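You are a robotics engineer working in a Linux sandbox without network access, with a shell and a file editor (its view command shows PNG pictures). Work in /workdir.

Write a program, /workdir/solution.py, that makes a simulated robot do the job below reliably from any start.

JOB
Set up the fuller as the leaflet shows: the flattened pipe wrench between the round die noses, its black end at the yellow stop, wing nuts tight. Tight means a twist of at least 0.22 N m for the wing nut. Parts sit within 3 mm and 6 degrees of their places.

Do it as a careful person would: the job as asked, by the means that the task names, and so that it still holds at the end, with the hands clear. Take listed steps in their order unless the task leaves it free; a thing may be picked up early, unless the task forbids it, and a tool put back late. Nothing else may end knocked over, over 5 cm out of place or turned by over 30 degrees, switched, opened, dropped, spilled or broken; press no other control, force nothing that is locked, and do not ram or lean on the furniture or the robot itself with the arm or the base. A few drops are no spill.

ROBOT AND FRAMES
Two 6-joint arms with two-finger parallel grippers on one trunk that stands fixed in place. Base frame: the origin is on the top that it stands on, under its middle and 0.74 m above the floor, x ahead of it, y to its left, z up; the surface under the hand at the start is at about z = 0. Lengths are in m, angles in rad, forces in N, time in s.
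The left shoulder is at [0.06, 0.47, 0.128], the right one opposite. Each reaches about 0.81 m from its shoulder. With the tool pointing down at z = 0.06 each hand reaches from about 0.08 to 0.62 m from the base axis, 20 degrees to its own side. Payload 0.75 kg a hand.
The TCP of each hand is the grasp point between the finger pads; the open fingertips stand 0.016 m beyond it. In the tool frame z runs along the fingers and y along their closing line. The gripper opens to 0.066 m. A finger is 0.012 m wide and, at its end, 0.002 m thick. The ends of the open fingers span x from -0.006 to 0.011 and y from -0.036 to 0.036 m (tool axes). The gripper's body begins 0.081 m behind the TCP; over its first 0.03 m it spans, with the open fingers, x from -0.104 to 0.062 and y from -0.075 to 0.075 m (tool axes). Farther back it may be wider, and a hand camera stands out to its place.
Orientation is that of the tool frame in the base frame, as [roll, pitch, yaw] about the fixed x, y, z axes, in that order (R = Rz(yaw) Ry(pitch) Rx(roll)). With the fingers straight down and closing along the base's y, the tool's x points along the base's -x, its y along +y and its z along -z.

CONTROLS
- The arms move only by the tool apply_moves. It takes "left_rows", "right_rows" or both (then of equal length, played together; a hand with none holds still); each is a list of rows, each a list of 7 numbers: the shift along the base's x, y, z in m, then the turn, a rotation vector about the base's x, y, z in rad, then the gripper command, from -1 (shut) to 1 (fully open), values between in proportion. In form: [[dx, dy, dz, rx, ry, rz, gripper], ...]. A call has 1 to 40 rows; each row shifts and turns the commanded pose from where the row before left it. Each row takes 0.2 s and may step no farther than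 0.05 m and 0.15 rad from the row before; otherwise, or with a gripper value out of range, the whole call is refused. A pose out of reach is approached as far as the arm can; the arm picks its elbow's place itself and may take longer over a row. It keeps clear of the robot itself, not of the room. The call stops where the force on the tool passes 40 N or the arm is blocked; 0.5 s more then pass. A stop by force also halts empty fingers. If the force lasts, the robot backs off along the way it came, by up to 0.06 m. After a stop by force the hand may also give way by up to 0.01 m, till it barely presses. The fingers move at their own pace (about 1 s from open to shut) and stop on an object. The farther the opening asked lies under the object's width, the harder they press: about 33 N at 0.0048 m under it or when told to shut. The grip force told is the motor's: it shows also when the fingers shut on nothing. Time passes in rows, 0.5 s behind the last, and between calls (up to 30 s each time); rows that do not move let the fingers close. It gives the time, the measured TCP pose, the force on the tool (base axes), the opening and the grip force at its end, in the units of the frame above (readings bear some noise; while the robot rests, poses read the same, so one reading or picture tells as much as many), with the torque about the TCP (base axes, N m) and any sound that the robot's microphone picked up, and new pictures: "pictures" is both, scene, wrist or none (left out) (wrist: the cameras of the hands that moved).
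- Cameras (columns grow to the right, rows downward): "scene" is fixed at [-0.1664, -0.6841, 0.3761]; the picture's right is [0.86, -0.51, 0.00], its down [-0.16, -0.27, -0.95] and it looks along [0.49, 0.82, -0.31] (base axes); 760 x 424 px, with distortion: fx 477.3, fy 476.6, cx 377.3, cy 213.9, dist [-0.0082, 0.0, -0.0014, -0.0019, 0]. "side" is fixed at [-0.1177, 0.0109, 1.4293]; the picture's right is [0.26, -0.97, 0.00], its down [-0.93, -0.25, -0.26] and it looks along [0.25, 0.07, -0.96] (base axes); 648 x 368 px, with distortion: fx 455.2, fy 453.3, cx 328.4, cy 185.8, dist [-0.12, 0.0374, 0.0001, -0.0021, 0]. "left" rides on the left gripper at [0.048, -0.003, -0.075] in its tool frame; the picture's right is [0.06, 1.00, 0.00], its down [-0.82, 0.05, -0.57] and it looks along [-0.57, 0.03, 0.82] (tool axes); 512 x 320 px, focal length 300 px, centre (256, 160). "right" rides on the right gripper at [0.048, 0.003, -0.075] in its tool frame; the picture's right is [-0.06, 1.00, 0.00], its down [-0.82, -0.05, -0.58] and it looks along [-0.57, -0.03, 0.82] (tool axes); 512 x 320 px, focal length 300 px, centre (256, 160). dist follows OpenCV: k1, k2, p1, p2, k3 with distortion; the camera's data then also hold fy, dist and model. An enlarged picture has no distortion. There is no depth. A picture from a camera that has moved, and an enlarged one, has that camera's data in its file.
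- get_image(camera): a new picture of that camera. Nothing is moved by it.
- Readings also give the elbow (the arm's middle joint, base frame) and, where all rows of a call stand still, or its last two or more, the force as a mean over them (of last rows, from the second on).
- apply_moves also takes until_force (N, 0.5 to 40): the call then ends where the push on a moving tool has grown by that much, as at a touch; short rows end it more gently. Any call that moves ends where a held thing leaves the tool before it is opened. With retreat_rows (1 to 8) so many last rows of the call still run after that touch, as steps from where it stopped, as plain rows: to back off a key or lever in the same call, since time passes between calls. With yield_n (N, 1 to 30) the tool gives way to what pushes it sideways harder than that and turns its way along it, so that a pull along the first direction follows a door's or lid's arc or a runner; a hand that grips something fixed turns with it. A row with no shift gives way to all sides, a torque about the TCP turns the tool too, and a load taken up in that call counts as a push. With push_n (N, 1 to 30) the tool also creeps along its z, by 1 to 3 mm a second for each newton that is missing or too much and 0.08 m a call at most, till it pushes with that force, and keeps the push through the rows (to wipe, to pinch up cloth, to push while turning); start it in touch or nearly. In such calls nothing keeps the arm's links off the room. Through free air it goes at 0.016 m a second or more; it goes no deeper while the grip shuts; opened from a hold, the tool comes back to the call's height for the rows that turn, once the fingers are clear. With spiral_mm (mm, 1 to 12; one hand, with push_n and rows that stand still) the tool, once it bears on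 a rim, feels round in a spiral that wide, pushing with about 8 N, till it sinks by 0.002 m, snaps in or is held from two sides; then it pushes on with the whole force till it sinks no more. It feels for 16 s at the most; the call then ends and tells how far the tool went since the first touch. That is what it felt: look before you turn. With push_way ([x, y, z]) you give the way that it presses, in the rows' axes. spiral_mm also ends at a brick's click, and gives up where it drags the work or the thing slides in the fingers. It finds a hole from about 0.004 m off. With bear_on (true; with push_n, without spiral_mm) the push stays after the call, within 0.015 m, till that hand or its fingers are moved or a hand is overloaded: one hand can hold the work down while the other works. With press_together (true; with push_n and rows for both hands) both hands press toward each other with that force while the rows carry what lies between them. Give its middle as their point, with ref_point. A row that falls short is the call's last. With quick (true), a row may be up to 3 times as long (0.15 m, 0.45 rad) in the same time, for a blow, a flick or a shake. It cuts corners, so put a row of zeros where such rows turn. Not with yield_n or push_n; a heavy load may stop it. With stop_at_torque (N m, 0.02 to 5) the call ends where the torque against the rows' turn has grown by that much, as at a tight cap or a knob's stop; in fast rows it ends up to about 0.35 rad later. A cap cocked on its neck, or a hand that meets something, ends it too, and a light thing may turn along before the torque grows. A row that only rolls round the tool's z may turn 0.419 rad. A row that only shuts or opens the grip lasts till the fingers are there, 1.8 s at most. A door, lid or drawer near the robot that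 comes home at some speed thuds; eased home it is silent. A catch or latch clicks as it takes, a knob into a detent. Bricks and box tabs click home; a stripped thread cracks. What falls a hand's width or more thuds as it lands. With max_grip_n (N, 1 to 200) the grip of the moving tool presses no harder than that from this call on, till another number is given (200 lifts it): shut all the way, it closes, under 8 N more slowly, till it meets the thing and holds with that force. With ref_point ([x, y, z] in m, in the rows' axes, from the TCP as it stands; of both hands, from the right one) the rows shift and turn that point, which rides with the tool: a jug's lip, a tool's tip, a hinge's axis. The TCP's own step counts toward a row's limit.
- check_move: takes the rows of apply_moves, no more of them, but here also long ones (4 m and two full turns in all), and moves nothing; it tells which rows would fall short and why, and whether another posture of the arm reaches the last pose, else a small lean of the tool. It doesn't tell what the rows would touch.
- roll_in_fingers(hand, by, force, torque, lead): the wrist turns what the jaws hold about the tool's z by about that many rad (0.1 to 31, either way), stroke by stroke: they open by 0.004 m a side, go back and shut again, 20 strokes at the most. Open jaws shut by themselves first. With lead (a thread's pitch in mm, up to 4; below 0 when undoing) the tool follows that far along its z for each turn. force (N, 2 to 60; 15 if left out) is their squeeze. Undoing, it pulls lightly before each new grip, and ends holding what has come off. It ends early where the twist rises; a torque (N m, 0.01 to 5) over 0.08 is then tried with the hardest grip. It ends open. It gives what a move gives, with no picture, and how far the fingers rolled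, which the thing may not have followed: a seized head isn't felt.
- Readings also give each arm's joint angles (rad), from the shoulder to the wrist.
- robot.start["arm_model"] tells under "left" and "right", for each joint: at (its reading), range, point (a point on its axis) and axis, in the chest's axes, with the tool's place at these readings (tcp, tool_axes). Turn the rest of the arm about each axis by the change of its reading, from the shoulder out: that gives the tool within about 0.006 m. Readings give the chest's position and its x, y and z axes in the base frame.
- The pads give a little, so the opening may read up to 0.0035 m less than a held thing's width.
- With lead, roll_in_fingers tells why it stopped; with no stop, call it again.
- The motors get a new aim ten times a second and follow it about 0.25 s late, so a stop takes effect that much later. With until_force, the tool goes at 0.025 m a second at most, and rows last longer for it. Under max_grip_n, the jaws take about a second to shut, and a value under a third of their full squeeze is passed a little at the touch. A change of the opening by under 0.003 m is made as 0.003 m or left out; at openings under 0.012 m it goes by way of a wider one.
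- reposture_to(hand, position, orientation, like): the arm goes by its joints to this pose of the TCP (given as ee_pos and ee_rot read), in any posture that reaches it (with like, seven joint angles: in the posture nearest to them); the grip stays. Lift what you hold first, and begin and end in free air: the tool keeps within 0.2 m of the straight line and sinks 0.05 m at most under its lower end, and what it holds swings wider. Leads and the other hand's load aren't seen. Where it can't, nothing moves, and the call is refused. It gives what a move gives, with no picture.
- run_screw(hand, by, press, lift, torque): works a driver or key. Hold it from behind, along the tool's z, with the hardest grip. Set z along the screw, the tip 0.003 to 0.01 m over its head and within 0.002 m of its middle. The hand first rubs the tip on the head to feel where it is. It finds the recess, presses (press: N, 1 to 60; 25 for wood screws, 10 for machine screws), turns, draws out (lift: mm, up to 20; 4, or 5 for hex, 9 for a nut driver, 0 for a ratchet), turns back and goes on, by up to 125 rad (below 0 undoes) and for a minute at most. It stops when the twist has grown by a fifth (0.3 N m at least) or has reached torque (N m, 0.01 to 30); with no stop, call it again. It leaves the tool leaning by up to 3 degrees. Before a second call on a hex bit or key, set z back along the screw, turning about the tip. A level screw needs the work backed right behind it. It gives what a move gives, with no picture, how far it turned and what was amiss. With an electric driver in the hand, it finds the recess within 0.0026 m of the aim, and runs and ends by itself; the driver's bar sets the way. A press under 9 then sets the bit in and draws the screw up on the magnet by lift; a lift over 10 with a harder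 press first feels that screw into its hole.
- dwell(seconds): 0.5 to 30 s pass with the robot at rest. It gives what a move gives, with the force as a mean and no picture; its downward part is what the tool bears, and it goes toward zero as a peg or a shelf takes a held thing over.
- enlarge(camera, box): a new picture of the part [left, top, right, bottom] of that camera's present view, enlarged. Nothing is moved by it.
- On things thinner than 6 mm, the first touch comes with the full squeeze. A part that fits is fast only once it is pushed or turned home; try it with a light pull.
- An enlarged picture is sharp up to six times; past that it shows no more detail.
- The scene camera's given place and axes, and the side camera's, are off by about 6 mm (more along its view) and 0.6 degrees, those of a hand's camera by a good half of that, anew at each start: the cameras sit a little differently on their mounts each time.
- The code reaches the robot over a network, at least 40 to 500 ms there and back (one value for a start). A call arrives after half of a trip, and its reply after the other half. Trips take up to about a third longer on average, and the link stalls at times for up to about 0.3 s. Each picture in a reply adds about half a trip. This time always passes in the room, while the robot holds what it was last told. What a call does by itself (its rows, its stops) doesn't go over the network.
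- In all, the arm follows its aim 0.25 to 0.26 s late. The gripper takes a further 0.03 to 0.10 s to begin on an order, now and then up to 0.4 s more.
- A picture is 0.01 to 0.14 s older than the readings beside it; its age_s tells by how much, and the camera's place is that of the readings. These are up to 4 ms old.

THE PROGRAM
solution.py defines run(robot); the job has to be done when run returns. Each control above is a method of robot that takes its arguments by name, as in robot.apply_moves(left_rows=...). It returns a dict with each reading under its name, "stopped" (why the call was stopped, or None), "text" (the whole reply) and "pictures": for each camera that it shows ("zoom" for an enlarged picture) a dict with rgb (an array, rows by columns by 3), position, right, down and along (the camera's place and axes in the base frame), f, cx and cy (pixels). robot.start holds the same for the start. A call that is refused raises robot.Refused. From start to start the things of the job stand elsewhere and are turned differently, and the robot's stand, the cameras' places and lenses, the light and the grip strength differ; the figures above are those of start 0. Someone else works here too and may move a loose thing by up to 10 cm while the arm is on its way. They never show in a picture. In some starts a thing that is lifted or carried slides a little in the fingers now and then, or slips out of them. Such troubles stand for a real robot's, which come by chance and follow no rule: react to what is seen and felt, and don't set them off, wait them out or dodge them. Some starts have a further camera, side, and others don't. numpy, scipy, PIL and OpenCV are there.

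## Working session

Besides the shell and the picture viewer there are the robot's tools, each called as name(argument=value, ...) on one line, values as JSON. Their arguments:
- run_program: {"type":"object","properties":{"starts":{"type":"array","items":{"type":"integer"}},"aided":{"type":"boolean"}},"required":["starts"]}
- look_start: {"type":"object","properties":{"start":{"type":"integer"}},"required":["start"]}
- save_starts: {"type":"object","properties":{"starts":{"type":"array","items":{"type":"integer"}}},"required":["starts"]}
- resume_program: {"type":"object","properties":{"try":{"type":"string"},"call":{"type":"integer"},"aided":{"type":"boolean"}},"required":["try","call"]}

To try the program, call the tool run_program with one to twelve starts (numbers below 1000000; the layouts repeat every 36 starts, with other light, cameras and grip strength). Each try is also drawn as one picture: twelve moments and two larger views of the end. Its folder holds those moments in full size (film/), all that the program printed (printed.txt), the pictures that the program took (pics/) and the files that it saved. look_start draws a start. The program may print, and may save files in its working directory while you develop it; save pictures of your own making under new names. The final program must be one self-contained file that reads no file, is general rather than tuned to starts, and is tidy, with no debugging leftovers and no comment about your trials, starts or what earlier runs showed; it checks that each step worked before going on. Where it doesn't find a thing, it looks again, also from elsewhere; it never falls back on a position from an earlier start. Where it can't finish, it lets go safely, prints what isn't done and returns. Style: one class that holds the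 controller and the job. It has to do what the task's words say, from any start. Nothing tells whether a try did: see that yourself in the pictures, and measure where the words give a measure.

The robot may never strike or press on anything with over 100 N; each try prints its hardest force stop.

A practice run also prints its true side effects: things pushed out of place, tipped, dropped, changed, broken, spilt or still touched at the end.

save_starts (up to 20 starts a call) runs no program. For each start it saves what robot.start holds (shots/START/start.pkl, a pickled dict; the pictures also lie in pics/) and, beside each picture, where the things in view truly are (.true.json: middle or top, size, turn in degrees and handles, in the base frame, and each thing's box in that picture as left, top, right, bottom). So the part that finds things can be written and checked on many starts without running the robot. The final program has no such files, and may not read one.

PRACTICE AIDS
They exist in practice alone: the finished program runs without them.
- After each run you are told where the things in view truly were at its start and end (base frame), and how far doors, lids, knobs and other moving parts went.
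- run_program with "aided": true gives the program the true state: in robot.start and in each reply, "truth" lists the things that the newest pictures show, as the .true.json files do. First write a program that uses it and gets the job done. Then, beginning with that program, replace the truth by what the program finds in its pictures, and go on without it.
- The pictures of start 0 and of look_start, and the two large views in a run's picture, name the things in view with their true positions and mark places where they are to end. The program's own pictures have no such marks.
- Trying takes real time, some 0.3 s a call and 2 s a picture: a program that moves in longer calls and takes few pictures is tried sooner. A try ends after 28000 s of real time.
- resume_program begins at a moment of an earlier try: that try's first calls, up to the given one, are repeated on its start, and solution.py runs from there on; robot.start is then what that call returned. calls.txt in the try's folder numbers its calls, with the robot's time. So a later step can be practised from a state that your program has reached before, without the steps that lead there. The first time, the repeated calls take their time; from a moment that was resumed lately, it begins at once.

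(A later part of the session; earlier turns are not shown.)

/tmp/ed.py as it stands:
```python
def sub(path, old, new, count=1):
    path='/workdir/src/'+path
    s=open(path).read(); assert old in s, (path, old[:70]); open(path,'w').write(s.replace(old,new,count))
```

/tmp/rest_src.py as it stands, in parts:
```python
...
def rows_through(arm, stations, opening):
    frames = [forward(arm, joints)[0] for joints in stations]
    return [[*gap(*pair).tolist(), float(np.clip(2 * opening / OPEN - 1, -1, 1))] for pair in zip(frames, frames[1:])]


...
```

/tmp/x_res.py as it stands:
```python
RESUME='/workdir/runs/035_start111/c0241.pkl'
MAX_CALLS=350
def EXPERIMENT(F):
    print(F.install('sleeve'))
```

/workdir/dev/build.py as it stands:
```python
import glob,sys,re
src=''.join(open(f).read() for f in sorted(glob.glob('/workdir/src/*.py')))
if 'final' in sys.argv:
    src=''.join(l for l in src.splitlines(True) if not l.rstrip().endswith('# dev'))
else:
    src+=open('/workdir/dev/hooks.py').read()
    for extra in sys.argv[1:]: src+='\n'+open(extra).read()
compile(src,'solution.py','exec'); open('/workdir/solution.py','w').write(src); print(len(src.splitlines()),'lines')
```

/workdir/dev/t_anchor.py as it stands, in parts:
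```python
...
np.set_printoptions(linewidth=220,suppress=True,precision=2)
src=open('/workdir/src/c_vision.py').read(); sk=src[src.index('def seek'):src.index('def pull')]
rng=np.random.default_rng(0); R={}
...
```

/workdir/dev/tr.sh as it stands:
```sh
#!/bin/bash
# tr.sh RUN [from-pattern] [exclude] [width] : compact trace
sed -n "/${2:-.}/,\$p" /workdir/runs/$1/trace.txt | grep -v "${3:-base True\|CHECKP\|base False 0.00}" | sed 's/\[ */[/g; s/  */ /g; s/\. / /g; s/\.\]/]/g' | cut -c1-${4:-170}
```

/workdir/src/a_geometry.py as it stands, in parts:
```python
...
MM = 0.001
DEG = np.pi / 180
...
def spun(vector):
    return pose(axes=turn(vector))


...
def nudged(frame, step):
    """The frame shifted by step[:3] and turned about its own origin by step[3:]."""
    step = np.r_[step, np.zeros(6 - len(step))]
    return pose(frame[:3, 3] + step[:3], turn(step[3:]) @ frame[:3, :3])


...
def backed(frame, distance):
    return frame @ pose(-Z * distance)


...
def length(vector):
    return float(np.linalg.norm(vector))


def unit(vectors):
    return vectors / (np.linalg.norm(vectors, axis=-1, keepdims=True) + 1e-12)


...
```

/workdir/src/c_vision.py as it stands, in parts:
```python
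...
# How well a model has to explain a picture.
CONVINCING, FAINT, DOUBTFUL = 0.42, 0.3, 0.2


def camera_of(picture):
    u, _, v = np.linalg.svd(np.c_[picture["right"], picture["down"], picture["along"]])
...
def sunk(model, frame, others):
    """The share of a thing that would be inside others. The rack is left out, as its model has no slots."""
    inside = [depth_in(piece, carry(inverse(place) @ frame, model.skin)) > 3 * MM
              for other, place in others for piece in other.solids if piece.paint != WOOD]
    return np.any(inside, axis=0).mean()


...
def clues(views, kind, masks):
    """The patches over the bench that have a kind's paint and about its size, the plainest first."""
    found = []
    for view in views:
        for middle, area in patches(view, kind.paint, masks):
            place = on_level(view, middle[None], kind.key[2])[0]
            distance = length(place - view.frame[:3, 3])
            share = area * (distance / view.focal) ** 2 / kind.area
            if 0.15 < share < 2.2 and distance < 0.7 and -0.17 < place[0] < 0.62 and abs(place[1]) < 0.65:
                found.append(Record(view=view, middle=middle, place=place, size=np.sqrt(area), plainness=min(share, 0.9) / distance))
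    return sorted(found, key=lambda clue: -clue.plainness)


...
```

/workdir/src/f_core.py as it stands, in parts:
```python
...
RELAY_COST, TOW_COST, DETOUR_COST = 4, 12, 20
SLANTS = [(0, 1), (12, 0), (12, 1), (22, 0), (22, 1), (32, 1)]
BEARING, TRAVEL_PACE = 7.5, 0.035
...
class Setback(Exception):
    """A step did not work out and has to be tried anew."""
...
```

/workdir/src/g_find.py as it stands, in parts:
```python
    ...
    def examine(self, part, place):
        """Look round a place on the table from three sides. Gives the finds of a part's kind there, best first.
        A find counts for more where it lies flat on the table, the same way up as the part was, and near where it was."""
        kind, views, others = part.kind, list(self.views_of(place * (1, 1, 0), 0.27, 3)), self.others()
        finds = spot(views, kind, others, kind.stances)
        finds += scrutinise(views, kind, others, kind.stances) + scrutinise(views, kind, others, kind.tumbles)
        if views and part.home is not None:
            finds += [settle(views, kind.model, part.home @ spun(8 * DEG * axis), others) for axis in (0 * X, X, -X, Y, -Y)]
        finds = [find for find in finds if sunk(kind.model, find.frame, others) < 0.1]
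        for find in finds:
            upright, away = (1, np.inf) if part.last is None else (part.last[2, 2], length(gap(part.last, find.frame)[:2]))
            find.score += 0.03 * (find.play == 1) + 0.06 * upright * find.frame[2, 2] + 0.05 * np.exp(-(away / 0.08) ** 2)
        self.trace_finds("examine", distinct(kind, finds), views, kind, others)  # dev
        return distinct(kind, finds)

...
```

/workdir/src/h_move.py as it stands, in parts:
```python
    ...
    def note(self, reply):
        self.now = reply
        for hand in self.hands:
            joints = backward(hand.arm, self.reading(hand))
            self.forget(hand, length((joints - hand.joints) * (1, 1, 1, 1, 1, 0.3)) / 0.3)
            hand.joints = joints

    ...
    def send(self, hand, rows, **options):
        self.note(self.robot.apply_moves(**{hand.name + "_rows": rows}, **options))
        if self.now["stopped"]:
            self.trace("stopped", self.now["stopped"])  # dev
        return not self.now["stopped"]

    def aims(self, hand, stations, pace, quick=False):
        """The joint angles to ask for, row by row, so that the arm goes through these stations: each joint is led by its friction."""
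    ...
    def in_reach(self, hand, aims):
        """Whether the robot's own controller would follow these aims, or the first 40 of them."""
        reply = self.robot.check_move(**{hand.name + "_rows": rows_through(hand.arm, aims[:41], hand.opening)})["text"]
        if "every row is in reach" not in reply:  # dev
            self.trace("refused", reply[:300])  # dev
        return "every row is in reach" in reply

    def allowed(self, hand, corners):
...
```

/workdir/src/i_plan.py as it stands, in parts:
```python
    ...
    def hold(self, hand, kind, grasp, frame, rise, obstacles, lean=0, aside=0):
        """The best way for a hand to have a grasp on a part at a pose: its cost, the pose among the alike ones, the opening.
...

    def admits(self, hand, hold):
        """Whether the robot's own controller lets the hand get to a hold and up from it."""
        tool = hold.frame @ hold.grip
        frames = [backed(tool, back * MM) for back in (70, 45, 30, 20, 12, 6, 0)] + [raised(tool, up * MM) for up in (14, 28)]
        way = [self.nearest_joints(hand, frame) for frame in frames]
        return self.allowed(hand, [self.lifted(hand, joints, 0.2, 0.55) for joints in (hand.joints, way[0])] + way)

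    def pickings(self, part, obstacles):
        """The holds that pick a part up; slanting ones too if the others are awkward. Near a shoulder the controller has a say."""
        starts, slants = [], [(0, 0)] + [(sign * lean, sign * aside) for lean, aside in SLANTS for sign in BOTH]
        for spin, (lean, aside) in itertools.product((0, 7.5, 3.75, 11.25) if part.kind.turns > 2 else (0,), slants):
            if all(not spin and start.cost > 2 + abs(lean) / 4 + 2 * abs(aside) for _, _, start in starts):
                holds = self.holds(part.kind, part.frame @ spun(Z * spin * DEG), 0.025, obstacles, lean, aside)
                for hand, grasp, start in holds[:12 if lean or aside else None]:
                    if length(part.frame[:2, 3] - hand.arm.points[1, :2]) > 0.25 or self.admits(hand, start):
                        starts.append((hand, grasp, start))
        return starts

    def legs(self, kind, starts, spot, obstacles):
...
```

```bash
cd /workdir; python3 - <<'E'
exec(open('/tmp/ed.py').read())
sub('c_vision.py','-0.17 < place[0] < 0.62','BENCH_BACK < place[0] < 0.62')
sub('c_vision.py','''CONVINCING, FAINT, DOUBTFUL = 0.42, 0.3, 0.2
''','''CONVINCING, FAINT, DOUBTFUL = 0.42, 0.3, 0.2
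# Behind this x no hand can take anything, and the bench's own edge begins.
BENCH_BACK = -0.125
''')
sub('g_find.py','''if sunk(kind.model, find.frame, others) < 0.1]''','''if find.frame[0, 3] > BENCH_BACK and sunk(kind.model, find.frame, others) < 0.1]''')
sub('i_plan.py','''    def admits(self, hand, hold):
        """Whether the robot's own controller lets the hand get to a hold and up from it."""
        tool = hold.frame @ hold.grip
''','''    def admits(self, hand, hold, margin=0.0):
        """Whether the robot's own controller lets the hand get to a hold and up from it, were it nearer to the shoulder by the margin."""
        tool = hold.frame @ hold.grip
        tool = nudged(tool, margin * unit(hand.arm.points[1, :2] - backed(tool, 0.08)[:2, 3]))
''')
sub('i_plan.py','''        for spin, (lean, aside) in itertools.product((0, 7.5, 3.75, 11.25) if part.kind.turns > 2 else (0,), slants):
            if all(not spin and start.cost > 2 + abs(lean) / 4 + 2 * abs(aside) for _, _, start in starts):
                holds = self.holds(part.kind, part.frame @ spun(Z * spin * DEG), 0.025, obstacles, lean, aside)
                for hand, grasp, start in holds[:12 if lean or aside else None]:
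                    if length(part.frame[:2, 3] - hand.arm.points[1, :2]) > 0.25 or self.admits(hand, start):
                        starts.append((hand, grasp, start))
        return starts
''','''        for margin, spin in itertools.product((5 * MM, 0), (0, 7.5, 3.75, 11.25) if part.kind.turns > 2 else (0,)):
            for lean, aside in slants if not starts else ():
                if all(start.cost > 2 + abs(lean) / 4 + 2 * abs(aside) for _, _, start in starts):
                    holds = self.holds(part.kind, part.frame @ spun(Z * spin * DEG), 0.025, obstacles, lean, aside)
                    starts += [(hand, grasp, start) for hand, grasp, start in holds[:12 if lean or aside else None]
                               if length(part.frame[:2, 3] - hand.arm.points[1, :2]) > 0.25 or self.admits(hand, start, margin)]
        return starts
''')
sub('f_core.py','(22, 1), (32, 1)]','(22, 1), (32, 1), (42, 1)]')
E
python3 dev/build.py /tmp/x_res.py
```

```text
1877 lines
```

resume_program(try="035_start111", call=241)

```text
start 111: the program ran to its end; ended at 579 s after 153 calls; force stops 0; side effects: none; picture: runs/040_start111/film.png
truly, at the start (base frame, m): short round-nosed die middle [0.25, -0.3, 0.021], turned -90.0 degrees; stock rest middle [0.163, 0.035, 0.023], turned -9.0 degrees; flattened pipe wrench middle [0.081, 0.245, 0.008], turned 21.0 degrees; die guide middle [0.269, 0.189, 0.013], turned -23.0 degrees; long round-nosed die middle [0.32, -0.38, 0.036], turned -90.0 degrees; spacer sleeve middle [-0.06, -0.34, 0.027], turned -139.0 degrees; spacer sleeve middle [0.186, -0.08, 0.027], turned 62.0 degrees; wing nut middle [0.098, -0.276, 0.012], turned -54.0 degrees; wing nut middle [0.193, -0.265, 0.012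], turned -95.0 degrees; short flat die middle [0.25, -0.38, 0.021], turned -90.0 degrees; long flat die middle [0.32, -0.3, 0.036], turned -90.0 degrees; work gloves middle [0.611, 0.467, 0.013], turned -90.0 degrees
truly, at the end (base frame, m): short round-nosed die middle [0.28, -0.02, 0.029], turned -90.0 degrees; stock rest middle [0.18, -0.02, 0.035], turned -90.0 degrees; flattened pipe wrench middle [0.217, -0.03, 0.054], turned -90.0 degrees; die guide middle [0.269, 0.189, 0.013], turned -23.0 degrees; long round-nosed die middle [0.32, -0.38, 0.036], turned -90.0 degrees; spacer sleeve middle [0.28, 0.054, 0.039], turned 134.0 degrees; spacer sleeve middle [0.28, -0.095, 0.039], turned 17.0 degrees; wing nut middle [0.098, -0.276, 0.012], turned -54.0 degrees; wing nut middle [0.193, -0.265, 0.012], turned -95.0 degrees; short flat die middle [0.25, -0.38, 0.021], turned -90.0 degrees; long flat die middle [0.32, -0.3, 0.036], turned -90.0 degrees; leaflet middle [0.492, -0.07, 0.133], turned -90.0 degrees; chain middle [0.61, -0.545, 0.025], turned -90.0 degrees
None
```

```bash
cd /workdir; bash dev/tr.sh 040_start111 . "base True\|CHECKP\|base False 0.00\|refused" | head -60
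```

```text
65 368s LEG sleeve right 29.09 True 22.00 40.00 start 21.75 lean -42 
69 439s sight sleeve p0.71 0.43 [-3.3 -0.4 -0.6 -5.4 2 26.4]
71 441s sight sleeve p0.69 0.43 [-0.2 -0.3 -0.2 -0.4 2.9 4.6]
76 446s sight sleeve p0.81 0.46 [-0.4 -0.2 -0.2 0.8 0.1 -9.8]
81 451s grip sleeve [0.8 -0.4 -2.5 -7.1 1.7 -6.8] 20.60 22.00
83 454s held sleeve 0.17 0.33 SLID 0.33 [-1.6 1 -5 -27.2 106.3 0.2]
83 454s tight route 0.89
87 464s held sleeve 0.43 0.64 SLID 0.64 [5.1 -0.5 -2.1 15.7 151.6 0.1]
87 464s hover [-2.4 -6.8 96.8 -129.4 67.3 -12.2]
87 464s SETBACK it has shifted in the fingers
87 464s tight route 2.55
91 474s held sleeve 0.47 0.45 0.47 [0.2 0.1 0 -2 1.8 -0.4]
94 478s lower [-0 0.7 -0.9 -1.1 -0.3 1.2] [-4.7 -1.1 2.3]
110 496s examine [(0.79, [456, -323, 0], [0.0, 0.0, 1.0], 0), (0.21, [424, -278, 19], [0.9, 0.0, 0.4], 9), (0.2, [395, -296, 23], [0.5, 0.1, 0.9], 18)]
112 496s LEG sleeve right 3.97 True 22.00 20.00 start 1.31 lean 0 
112 496s tight route 0.89
116 525s sight sleeve p0.82 0.37 [-0.7 -1.1 0.2 0.9 0.1 2.2]
118 528s sight sleeve p0.85 0.37 [0.3 -0.1 0.1 -0.1 0 -0 ]
121 531s sight sleeve p0.88 0.54 [0.2 0.5 -0.9 -1.7 0 6.7]
122 532s grip sleeve [0.3 -0.3 -1.5 -1.9 2.4 0.9] 21.20 22.00
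124 535s held sleeve 0.62 0.67 0.62 [-0.8 0 -0.4 1.1 1.7 0.4]
124 535s tight route 5.06
128 545s held sleeve 0.71 0.72 0.71 [0.1 0.1 -0.2 1 -2.5 0.3]
128 545s hover [-0.2 2.2 99.1 -4.9 -1.5 -4.1]
133 550s held sleeve 0.72 0.73 0.72 [0.1 0 -0.2 0.3 -0.8 0.1]
133 550s hover [0.6 -0.4 91.2 0.6 -2.6 0.2]
136 553s lower [0.4 -1.1 76.8 1.5 -5.2 -1.7] [-0.4 0.4 1.6]
137 555s lower [-0.2 -1.5 62.9 3.6 -0.5 -2 ] [0.8 0.6 2.2]
138 556s lower [-0.2 -1 50.7 8.2 -0.9 -3.8] [-0.7 1.3 1.4]
139 558s lower [-0.4 -1.1 38.1 6.4 -1.2 -2.9] [-0.2 1.6 1.9]
140 559s lower [-0.4 -1 26.1 7.6 -0.5 -0 ] [0.2 1.8 2.2]
141 560s lower [-0.2 -0.6 13.3 7.8 -0.2 -1.2] [0.8 2.2 2 ]
142 562s lower [-0.1 -1 0.8 5.2 -0.6 -0.5] [-1.1 0 1.6]
142 562s seated [-0.1 -1 0.8 5.2 -0.6 -0.5]
146 566s SITS sleeve 0.37 0.51 SLID off 2.5 0.51 [0 -0.5 -2.3 -11.4 1.6 0 ]
153 579s SITS sleeve 0.55 0.58 off 0.5 0.55 [-0.1 -0.1 -0.4 -0.7 1.2 -0 ]
153 579s END cpu 148.72
```

```bash
cd /workdir; grep -l Traceback runs/*/trace.txt | tail; grep -h -A12 Traceback runs/0[23]*/trace.txt | grep -E "Error|Refused" | sort | uniq -c; cat src/a_geometry.py src/b_models.py
```

```text
runs/013_start29/trace.txt
runs/013_start3/trace.txt
runs/022_start1/trace.txt
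      1 ValueError: min() iterable argument is empty
import itertools
from collections import Counter
from contextlib import suppress
from types import SimpleNamespace as Record

import cv2
import numpy as np
from scipy.spatial import ConvexHull, cKDTree
from scipy.spatial.transform import Rotation

MM = 0.001
DEG = np.pi / 180
X, Y, Z = np.eye(3)


# ---------------------------------------------------------------- poses (4 x 4 matrices)

def turn(vector):
    return cv2.Rodrigues(np.asarray(vector, float))[0]


def turn_vector(matrix):
    return Rotation.from_matrix(matrix).as_rotvec()


def pose(place=(0, 0, 0), axes=None):
    result = np.eye(4)
    result[:3, 3] = place
    if axes is not None:
        result[:3, :3] = axes
    return result


def spun(vector):
    return pose(axes=turn(vector))


def inverse(frame):
    return pose(-frame[:3, :3].T @ frame[:3, 3], frame[:3, :3].T)


def carry(frame, points):
    return np.asarray(points) @ frame[:3, :3].T + frame[:3, 3]


def nudged(frame, step):
    """The frame shifted by step[:3] and turned about its own origin by step[3:]."""
    step = np.r_[step, np.zeros(6 - len(step))]
    return pose(frame[:3, 3] + step[:3], turn(step[3:]) @ frame[:3, :3])


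def gap(start, end):
    """The step that nudges start onto end."""
    return np.r_[end[:3, 3] - start[:3, 3], turn_vector(end[:3, :3] @ start[:3, :3].T)]


def raised(frame, height):
    return nudged(frame, Z * height)


def backed(frame, distance):
    return frame @ pose(-Z * distance)


def heading(frame):
    """The frame stood upright, with its x keeping its compass direction."""
    return pose(frame[:3, 3], turn(Z * np.arctan2(frame[1, 0], frame[0, 0])))


def skew(vector):
    return np.cross(np.eye(3), vector)


def length(vector):
    return float(np.linalg.norm(vector))


def unit(vectors):
    return vectors / (np.linalg.norm(vectors, axis=-1, keepdims=True) + 1e-12)


# ---------------------------------------------------------------- shapes built of convex solids

def solid(points_mm, paint):
    points = np.asarray(points_mm, float) * MM
    hull = ConvexHull(points)
    _, first, face_of = np.unique(hull.equations.round(6) + 0.0, axis=0, return_index=True, return_inverse=True)
    return Record(points=points, hull=hull, planes=hull.equations[first], face_of=face_of.ravel(), paint=paint)


def block(xs, ys, zs, paint):
    return solid(list(itertools.product(xs, ys, zs)), paint)


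def circle(radius, sides=32):
    angles = np.arange(sides) * 2 * np.pi / sides
    return radius * np.c_[np.cos(angles), np.sin(angles)]


def post(x, y, rings, paint, sides=32):
    """An upright round solid through rings of (radius, height)."""
    return solid([(x + u, y + v, z) for radius, z in rings for u, v in circle(radius, sides)], paint)


def collar(x, inner, outer, zs, paint):
    """Four walls round a rectangular opening; inner and outer are half sizes."""
    walls = [block((x + s * inner[0], x + s * outer[0]), (-outer[1], outer[1]), zs, paint) for s in (1, -1)]
    return walls + [block((x - inner[0], x + inner[0]), (s * inner[1], s * outer[1]), zs, paint) for s in (1, -1)]


def depth_in(piece, points):
    return -(points @ piece.planes[:, :3].T + piece.planes[:, 3]).max(axis=1)


def covered(solids, points):
    return np.any([depth_in(piece, points) > 0 for piece in solids] + [np.zeros(len(points), bool)], axis=0)


def edge_samples(piece, others, spacing):
    """Rows of point, direction and the two face normals, along those edges of a solid that show."""
    rows = []
    for facet, corners in enumerate(piece.hull.simplices):
        for corner, neighbour in enumerate(piece.hull.neighbors[facet]):
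            one, two = piece.face_of[facet], piece.face_of[neighbour]
            if one < two:
                a, b = piece.points[np.delete(corners, corner)]
                count = int(length(b - a) / spacing + 0.4321) or 1
                for share in (np.arange(count) + 0.5) / count:
                    rows.append(np.r_[a + share * (b - a), unit(b - a), piece.planes[one, :3], piece.planes[two, :3]])
    rows = np.array(rows)
    points, normals, hair = rows[:, :3], (rows[:, 6:9], rows[:, 9:]), 0.03 * MM
    alike = [other for other in others if other.paint == piece.paint]
    shows = np.zeros(len(rows), bool)
    for normal, other in (normals, normals[::-1]):
        outward = unit(other - normal * (other * normal).sum(axis=1, keepdims=True))
        bare = ~covered(others, points + hair * (normal - 3 * outward))
        flush = covered(alike, points + hair * (3 * outward - normal)) & ~covered(others, points + hair * (3 * outward + normal))
        shows |= bare & ~flush
    return rows[shows]


def face_samples(piece, others, spacing):
    """Rows of point and normal, spread evenly over the bare faces of a solid."""
    corners = piece.points[piece.hull.simplices]
    areas = np.linalg.norm(np.cross(corners[:, 1] - corners[:, 0], corners[:, 2] - corners[:, 0]), axis=1) / 2
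    count = int(areas.sum() / spacing ** 2) + 4
    facets = np.searchsorted(np.cumsum(areas), (np.arange(count) + 0.5) / count * areas.sum())
    u, v = np.sqrt(np.arange(1, count + 1) * 0.7548777 % 1), np.arange(1, count + 1) * 0.5698403 % 1
    points = np.einsum("nk,nkd->nd", np.c_[1 - u, u * (1 - v), u * v], corners[facets])
    normals = piece.hull.equations[facets, :3]
    return np.c_[points, normals][~covered(others, points + 0.03 * MM * normals)]


def shape(solids, bores=(), spacing=2.0):
    """A thing's model. Bores are the mouths of round holes: (x, y, z, radius, 1 if facing up or else -1)."""
    spacing *= MM
    edges, faces = [], []
    for piece in solids:
        others = [other for other in solids if other is not piece]
        edges.append(np.insert(edge_samples(piece, others, spacing), 12, piece.paint, axis=1))
        faces.append(np.insert(face_samples(piece, others, 1.5 * spacing), 6, piece.paint, axis=1))
    faces, ring = np.vstack(faces), np.c_[circle(1, 24), np.zeros(24)]
    for x, y, z, radius, facing in bores:
        centre = np.array([x, y, z]) * MM
        edges.append(np.c_[centre + radius * MM * ring, np.cross(Z, ring), np.tile(facing * Z, (24, 1)), -ring, np.full(24, solids[0].paint)])
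        faces = faces[np.linalg.norm(faces[:, :3] - centre, axis=1) > radius * MM]
    edges = np.vstack(edges)
    corners = np.vstack([piece.points for piece in solids])
    skin = np.vstack([edges[:, :3], faces[:, :3]])
    skin = skin[np.unique((skin / (1.5 * spacing)).round(), axis=0, return_index=True)[1]]
    return Record(solids=solids, edges=edges, smooth=(edges[:, 6:9] * edges[:, 9:12]).sum(axis=1) > 0.9, faces=faces, skin=skin,
                  corners=corners[ConvexHull(corners).vertices], middle=faces[:, :3].mean(axis=0), spacing=spacing)


def lowest(model, frame):
    return carry(frame, model.corners)[:, 2].min()


def distance_to(solids, points):
    """About how far each point is from the nearest of the solids; below zero inside."""
    return -np.max([depth_in(piece, points) for piece in solids], axis=0)


def hidden(solids, points, eye):
    """Which points have one of the solids between them and the eye."""
    result = np.zeros(len(points), bool)
    for piece in solids:
        near = points @ piece.planes[:, :3].T + piece.planes[:, 3] + 0.05 * MM
        far = piece.planes[:, :3] @ eye + piece.planes[:, 3] + 0.05 * MM
        share = near / np.where(near == far, 1e-12, near - far)
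        enter = np.where(near > 0, np.where(far > 0, 2, share), 0).max(axis=1)
        leave = np.where((near <= 0) & (far > 0), share, 1).min(axis=1)
        result |= enter < leave
    return result


# ---------------------------------------------------------------- the things, in mm, upright on z = 0

BLUE, YELLOW, GREEN, RED, BRASS, BLACK, STEEL, WOOD, PAPER = range(9)
BOTH = (1, -1)
STUD_Y, FRONT_POCKET_X = 75, -100
LEAFLET_PROFILE, LEAFLET_HALF_WIDTH = [(-96, 0), (37, 265), (96, 0)], 210


def base_shape():
    solids = [block((-34.4, 59.4), (-124.7, 124.7), (0, 12), BLUE), block((-127.2, -34.4), (-35, 35), (0, 12), BLUE),
              block((46.5, 55.3), (-21.7, 21.7), (12, 60.7), YELLOW)]
    solids += collar(0, (7.6, 22.6), (15.7, 30.7), (12, 24.2), BLUE)
    solids += collar(FRONT_POCKET_X, (12.6, 16.6), (18.7, 22.7), (12, 24.2), BLUE)
    for side in BOTH:
        solids += [post(0, side * STUD_Y, [(6, 12), (6, 77.2)], STEEL, 16), post(0, side * STUD_Y, [(4.7, 77.2), (4.7, 92.3)], STEEL, 16)]
        solids += [post(x, side * 110, [(6.3, 12), (6.3, 16.2)], STEEL, 6) for x in (-20, 44.8)]
    return shape(solids, spacing=4)


def rack_shape(round_dies=()):
    """The rack with its two flat dies, and with those round ones that are given with their poses."""
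    solids = [block((-54.7, 54.7), (-75, 75), (0, 16.8), WOOD)]
    solids += [solid(carry(frame, model.solids[0].points) / MM, BLACK) for model, frame in round_dies]
    solids += [block((-12, 12), (75 * side, 97 * side), (0, 3), BLACK) for side in BOTH]
    solids += [block((28, 42), (18, 62), (16.8, 68), STEEL), block((-42, -28), (-62, -18), (16.8, 38), STEEL)]
    return shape(solids, spacing=4)


def die_shape(height, nose_up):
    profile = [(7, 0), (-7, 0)] + [(7 * np.cos(a), height - 7 + 7 * np.sin(a)) for a in np.linspace(0, np.pi, 11)]
    return shape([solid([(x, 22 * side, z if nose_up else height - z) for x, z in profile for side in BOTH], BLACK)])


def rest_shape():
    solids = [block((-12, 12), (-16, 16), (0, 14), GREEN), block((-6.8, 6.8), (-7.8, 7.8), (14, 26.3), GREEN),
              block((-7, 7), (-21, 21), (26.3, 34), GREEN)]
    ear = [(13.5, 34), (21, 34), (21, 46), (17, 46), (13.5, 41)]
    return shape(solids + [solid([(x, side * y, z) for x in (7, -7) for y, z in ear], GREEN) for side in BOTH])


def wrench_shape():
    """The black end points to -x and the loop to +y."""
    def stretch(sections, paint):
        return solid([(x, side * half, z) for x, half, zs in sections for side in BOTH for z in zs], paint)
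    solids = [stretch([(-108.5, 15, (0, 4.5)), (-29, 15, (0, 4.5))], BLACK), stretch([(-29, 15, (0, 4.5)), (17, 11.7, (0, 14))], BLACK),
              block((17, 59), (-12, 12), (0, 14), RED), block((59, 100), (-13, 13), (0, 16), RED),
              block((100, 109), (-13, 13), (0, 16), STEEL), block((66, 74), (13, 35), (0, 16), RED),
              block((88, 96), (13, 35), (0, 16), RED), block((74, 88), (30, 35), (0, 16), RED)]
    return shape(solids, spacing=3)


def sleeve_shape():
    return shape([post(0, 0, [(11, 0), (11, 54)], STEEL)], [(0, 0, 54, 6.6, 1), (0, 0, 0, 6.6, -1)])


def guide_shape():
    solids = collar(0, (7.6, 22.6), (17, 90), (0, 12), BLUE) + collar(0, (7.6, 22.6), (12.8, 27.8), (12, 26), BLUE)
    return shape(solids, [(0, side * STUD_Y, z, 6.6, facing) for side in BOTH for z, facing in ((12, 1), (0, -1))], spacing=3)


def nut_shape():
    wing = [(7.3, 1.8), (16, 5.9), (22, 14), (21.9, 20), (19, 24), (14, 24), (7.5, 12.3)]
    wings = [solid([(side * x, y, z) for x, z in wing for y in (2.2, -2.2)], BRASS) for side in BOTH]
    return shape([post(0, 0, [(10.2, 0), (10.2, 11.7)], BRASS)] + wings, [(0, 0, 11.7, 5.5, 1), (0, 0, 0, 5.5, -1)], spacing=1.5)


def leaflet_shape():
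    return shape([solid([(x, side * LEAFLET_HALF_WIDTH, z) for x, z in LEAFLET_PROFILE for side in BOTH], PAPER)], spacing=9)


def robot_shape():
    """The feet of both arms, and the mast that leans back between them."""
    solids = [post(50, 470 * side, [(105, 0), (105, 22), (70, 80)], BLACK, 12) for side in BOTH]
    solids += [block((-150, 0), (415 * side, 525 * side), (0, 75), BLACK) for side in BOTH]
    mast = [(x + u, v, z) for x, z in ((0, 50), (-190, 500)) for u, v in circle(28, 8)]
    return shape(solids + [post(0, 0, [(50, 0), (50, 35), (38, 80)], BLACK, 12), solid(mast, BLACK)], spacing=9)


def wall_points():
    """The boards behind the bench and at its left end, and the odds and ends in its back corners, as they stand to the base."""
    foot = [(465, y) for y in range(-700, 700, 30)] + [(x, 700) for x in range(-350, 465, 30)]
    corners = [(x, side * y, z) for x in range(285, 465, 30) for y in range(430, 640, 30) for side in BOTH for z in (15, 45)]
    return np.array([(x, y, z) for x, y in foot for z in range(15, 450, 30)] + corners) * MM


# A finger in the tool frame, on the +y side of a shut gripper: its tapering body and the knuckle above it.
FINGER = [np.array([(8.6, 0, 16), (8.6, 2, 16), (-1.2, 0, 16), (-1.2, 2, 16),
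                    (21.5, 6.3, -48), (21.5, 29.8, -48), (-24.6, 6.3, -48), (-24.6, 29.8, -48)]) * MM,
          np.array(list(itertools.product((4, 27.3), (5.5, 36), (-47, -56)))) * MM]
# The three straight edges that make its outline in the hand camera's picture.
FINGER_LINES = np.array([[(8.64, 1.9, 16), (17.9, 21.9, -30)], [(-1.19, -0.09, 16), (8.64, -0.09, 16)],
                         [(-17.97, 4.6, -30), (-1.19, -0.09, 16)]]) * MM

# The gripper's rail, its finger carriers, the camera, the bracket on the other side, and the wrist, in the tool frame.
HAND = [block((-42, 30), (-77, 77), (-110, -76), BLACK), block((-24, 24), (-62, 62), (-76, -56), BLACK),
        block((25, 63), (-18, 18), (-98, -66), BLACK), block((-118, -42), (-28, 28), (-145, -92), BLACK),
        block((-52, 45), (-52, 52), (-255, -110), BLACK)]
FINGER_SOLIDS = [solid(points / MM, BLACK) for points in FINGER]
PAD = np.array([3.7, 0, 12]) * MM
```

```bash
cd /workdir; python3 - <<'E'
exec(open('/tmp/ed.py').read())
sub('h_move.py','''        self.note(self.robot.apply_moves(**{hand.name + "_rows": rows}, **options))
''','''        """Play rows with one hand. Tells whether they ran to their end."""
        try:
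            self.note(self.robot.apply_moves(**{hand.name + "_rows": rows}, **options))
        except self.robot.Refused as refusal:
            raise Setback("the robot refuses the move") from refusal
''')
sub('h_move.py','''        reply = self.robot.check_move(**{hand.name + "_rows": rows_through(hand.arm, aims[:41], hand.opening)})["text"]
        if "every row is in reach" not in reply:  # dev
            self.trace("refused", reply[:300])  # dev
        return "every row is in reach" in reply
''','''        with suppress(self.robot.Refused):
            reply = self.robot.check_move(**{hand.name + "_rows": rows_through(hand.arm, aims[:41], hand.opening)})["text"]
            if "every row is in reach" not in reply:  # dev
                self.trace("refused", reply[:300])  # dev
            return "every row is in reach" in reply
        return False
''')
sub('a_geometry.py','''import itertools
''','''"""Sets up the fuller: short die, stock rest, wrench, sleeves, guide, wing nuts and long die, in the leaflet's order.

Parts are found by fitting edge models to the hand cameras' pictures. The fixed base of the fuller serves as the reference
on which the arms' errors are learnt, so each part is steered into its place by sight and then seen to sit there.
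"""
import itertools
''')
E
python3 dev/build.py
```

```text
1883 lines
```

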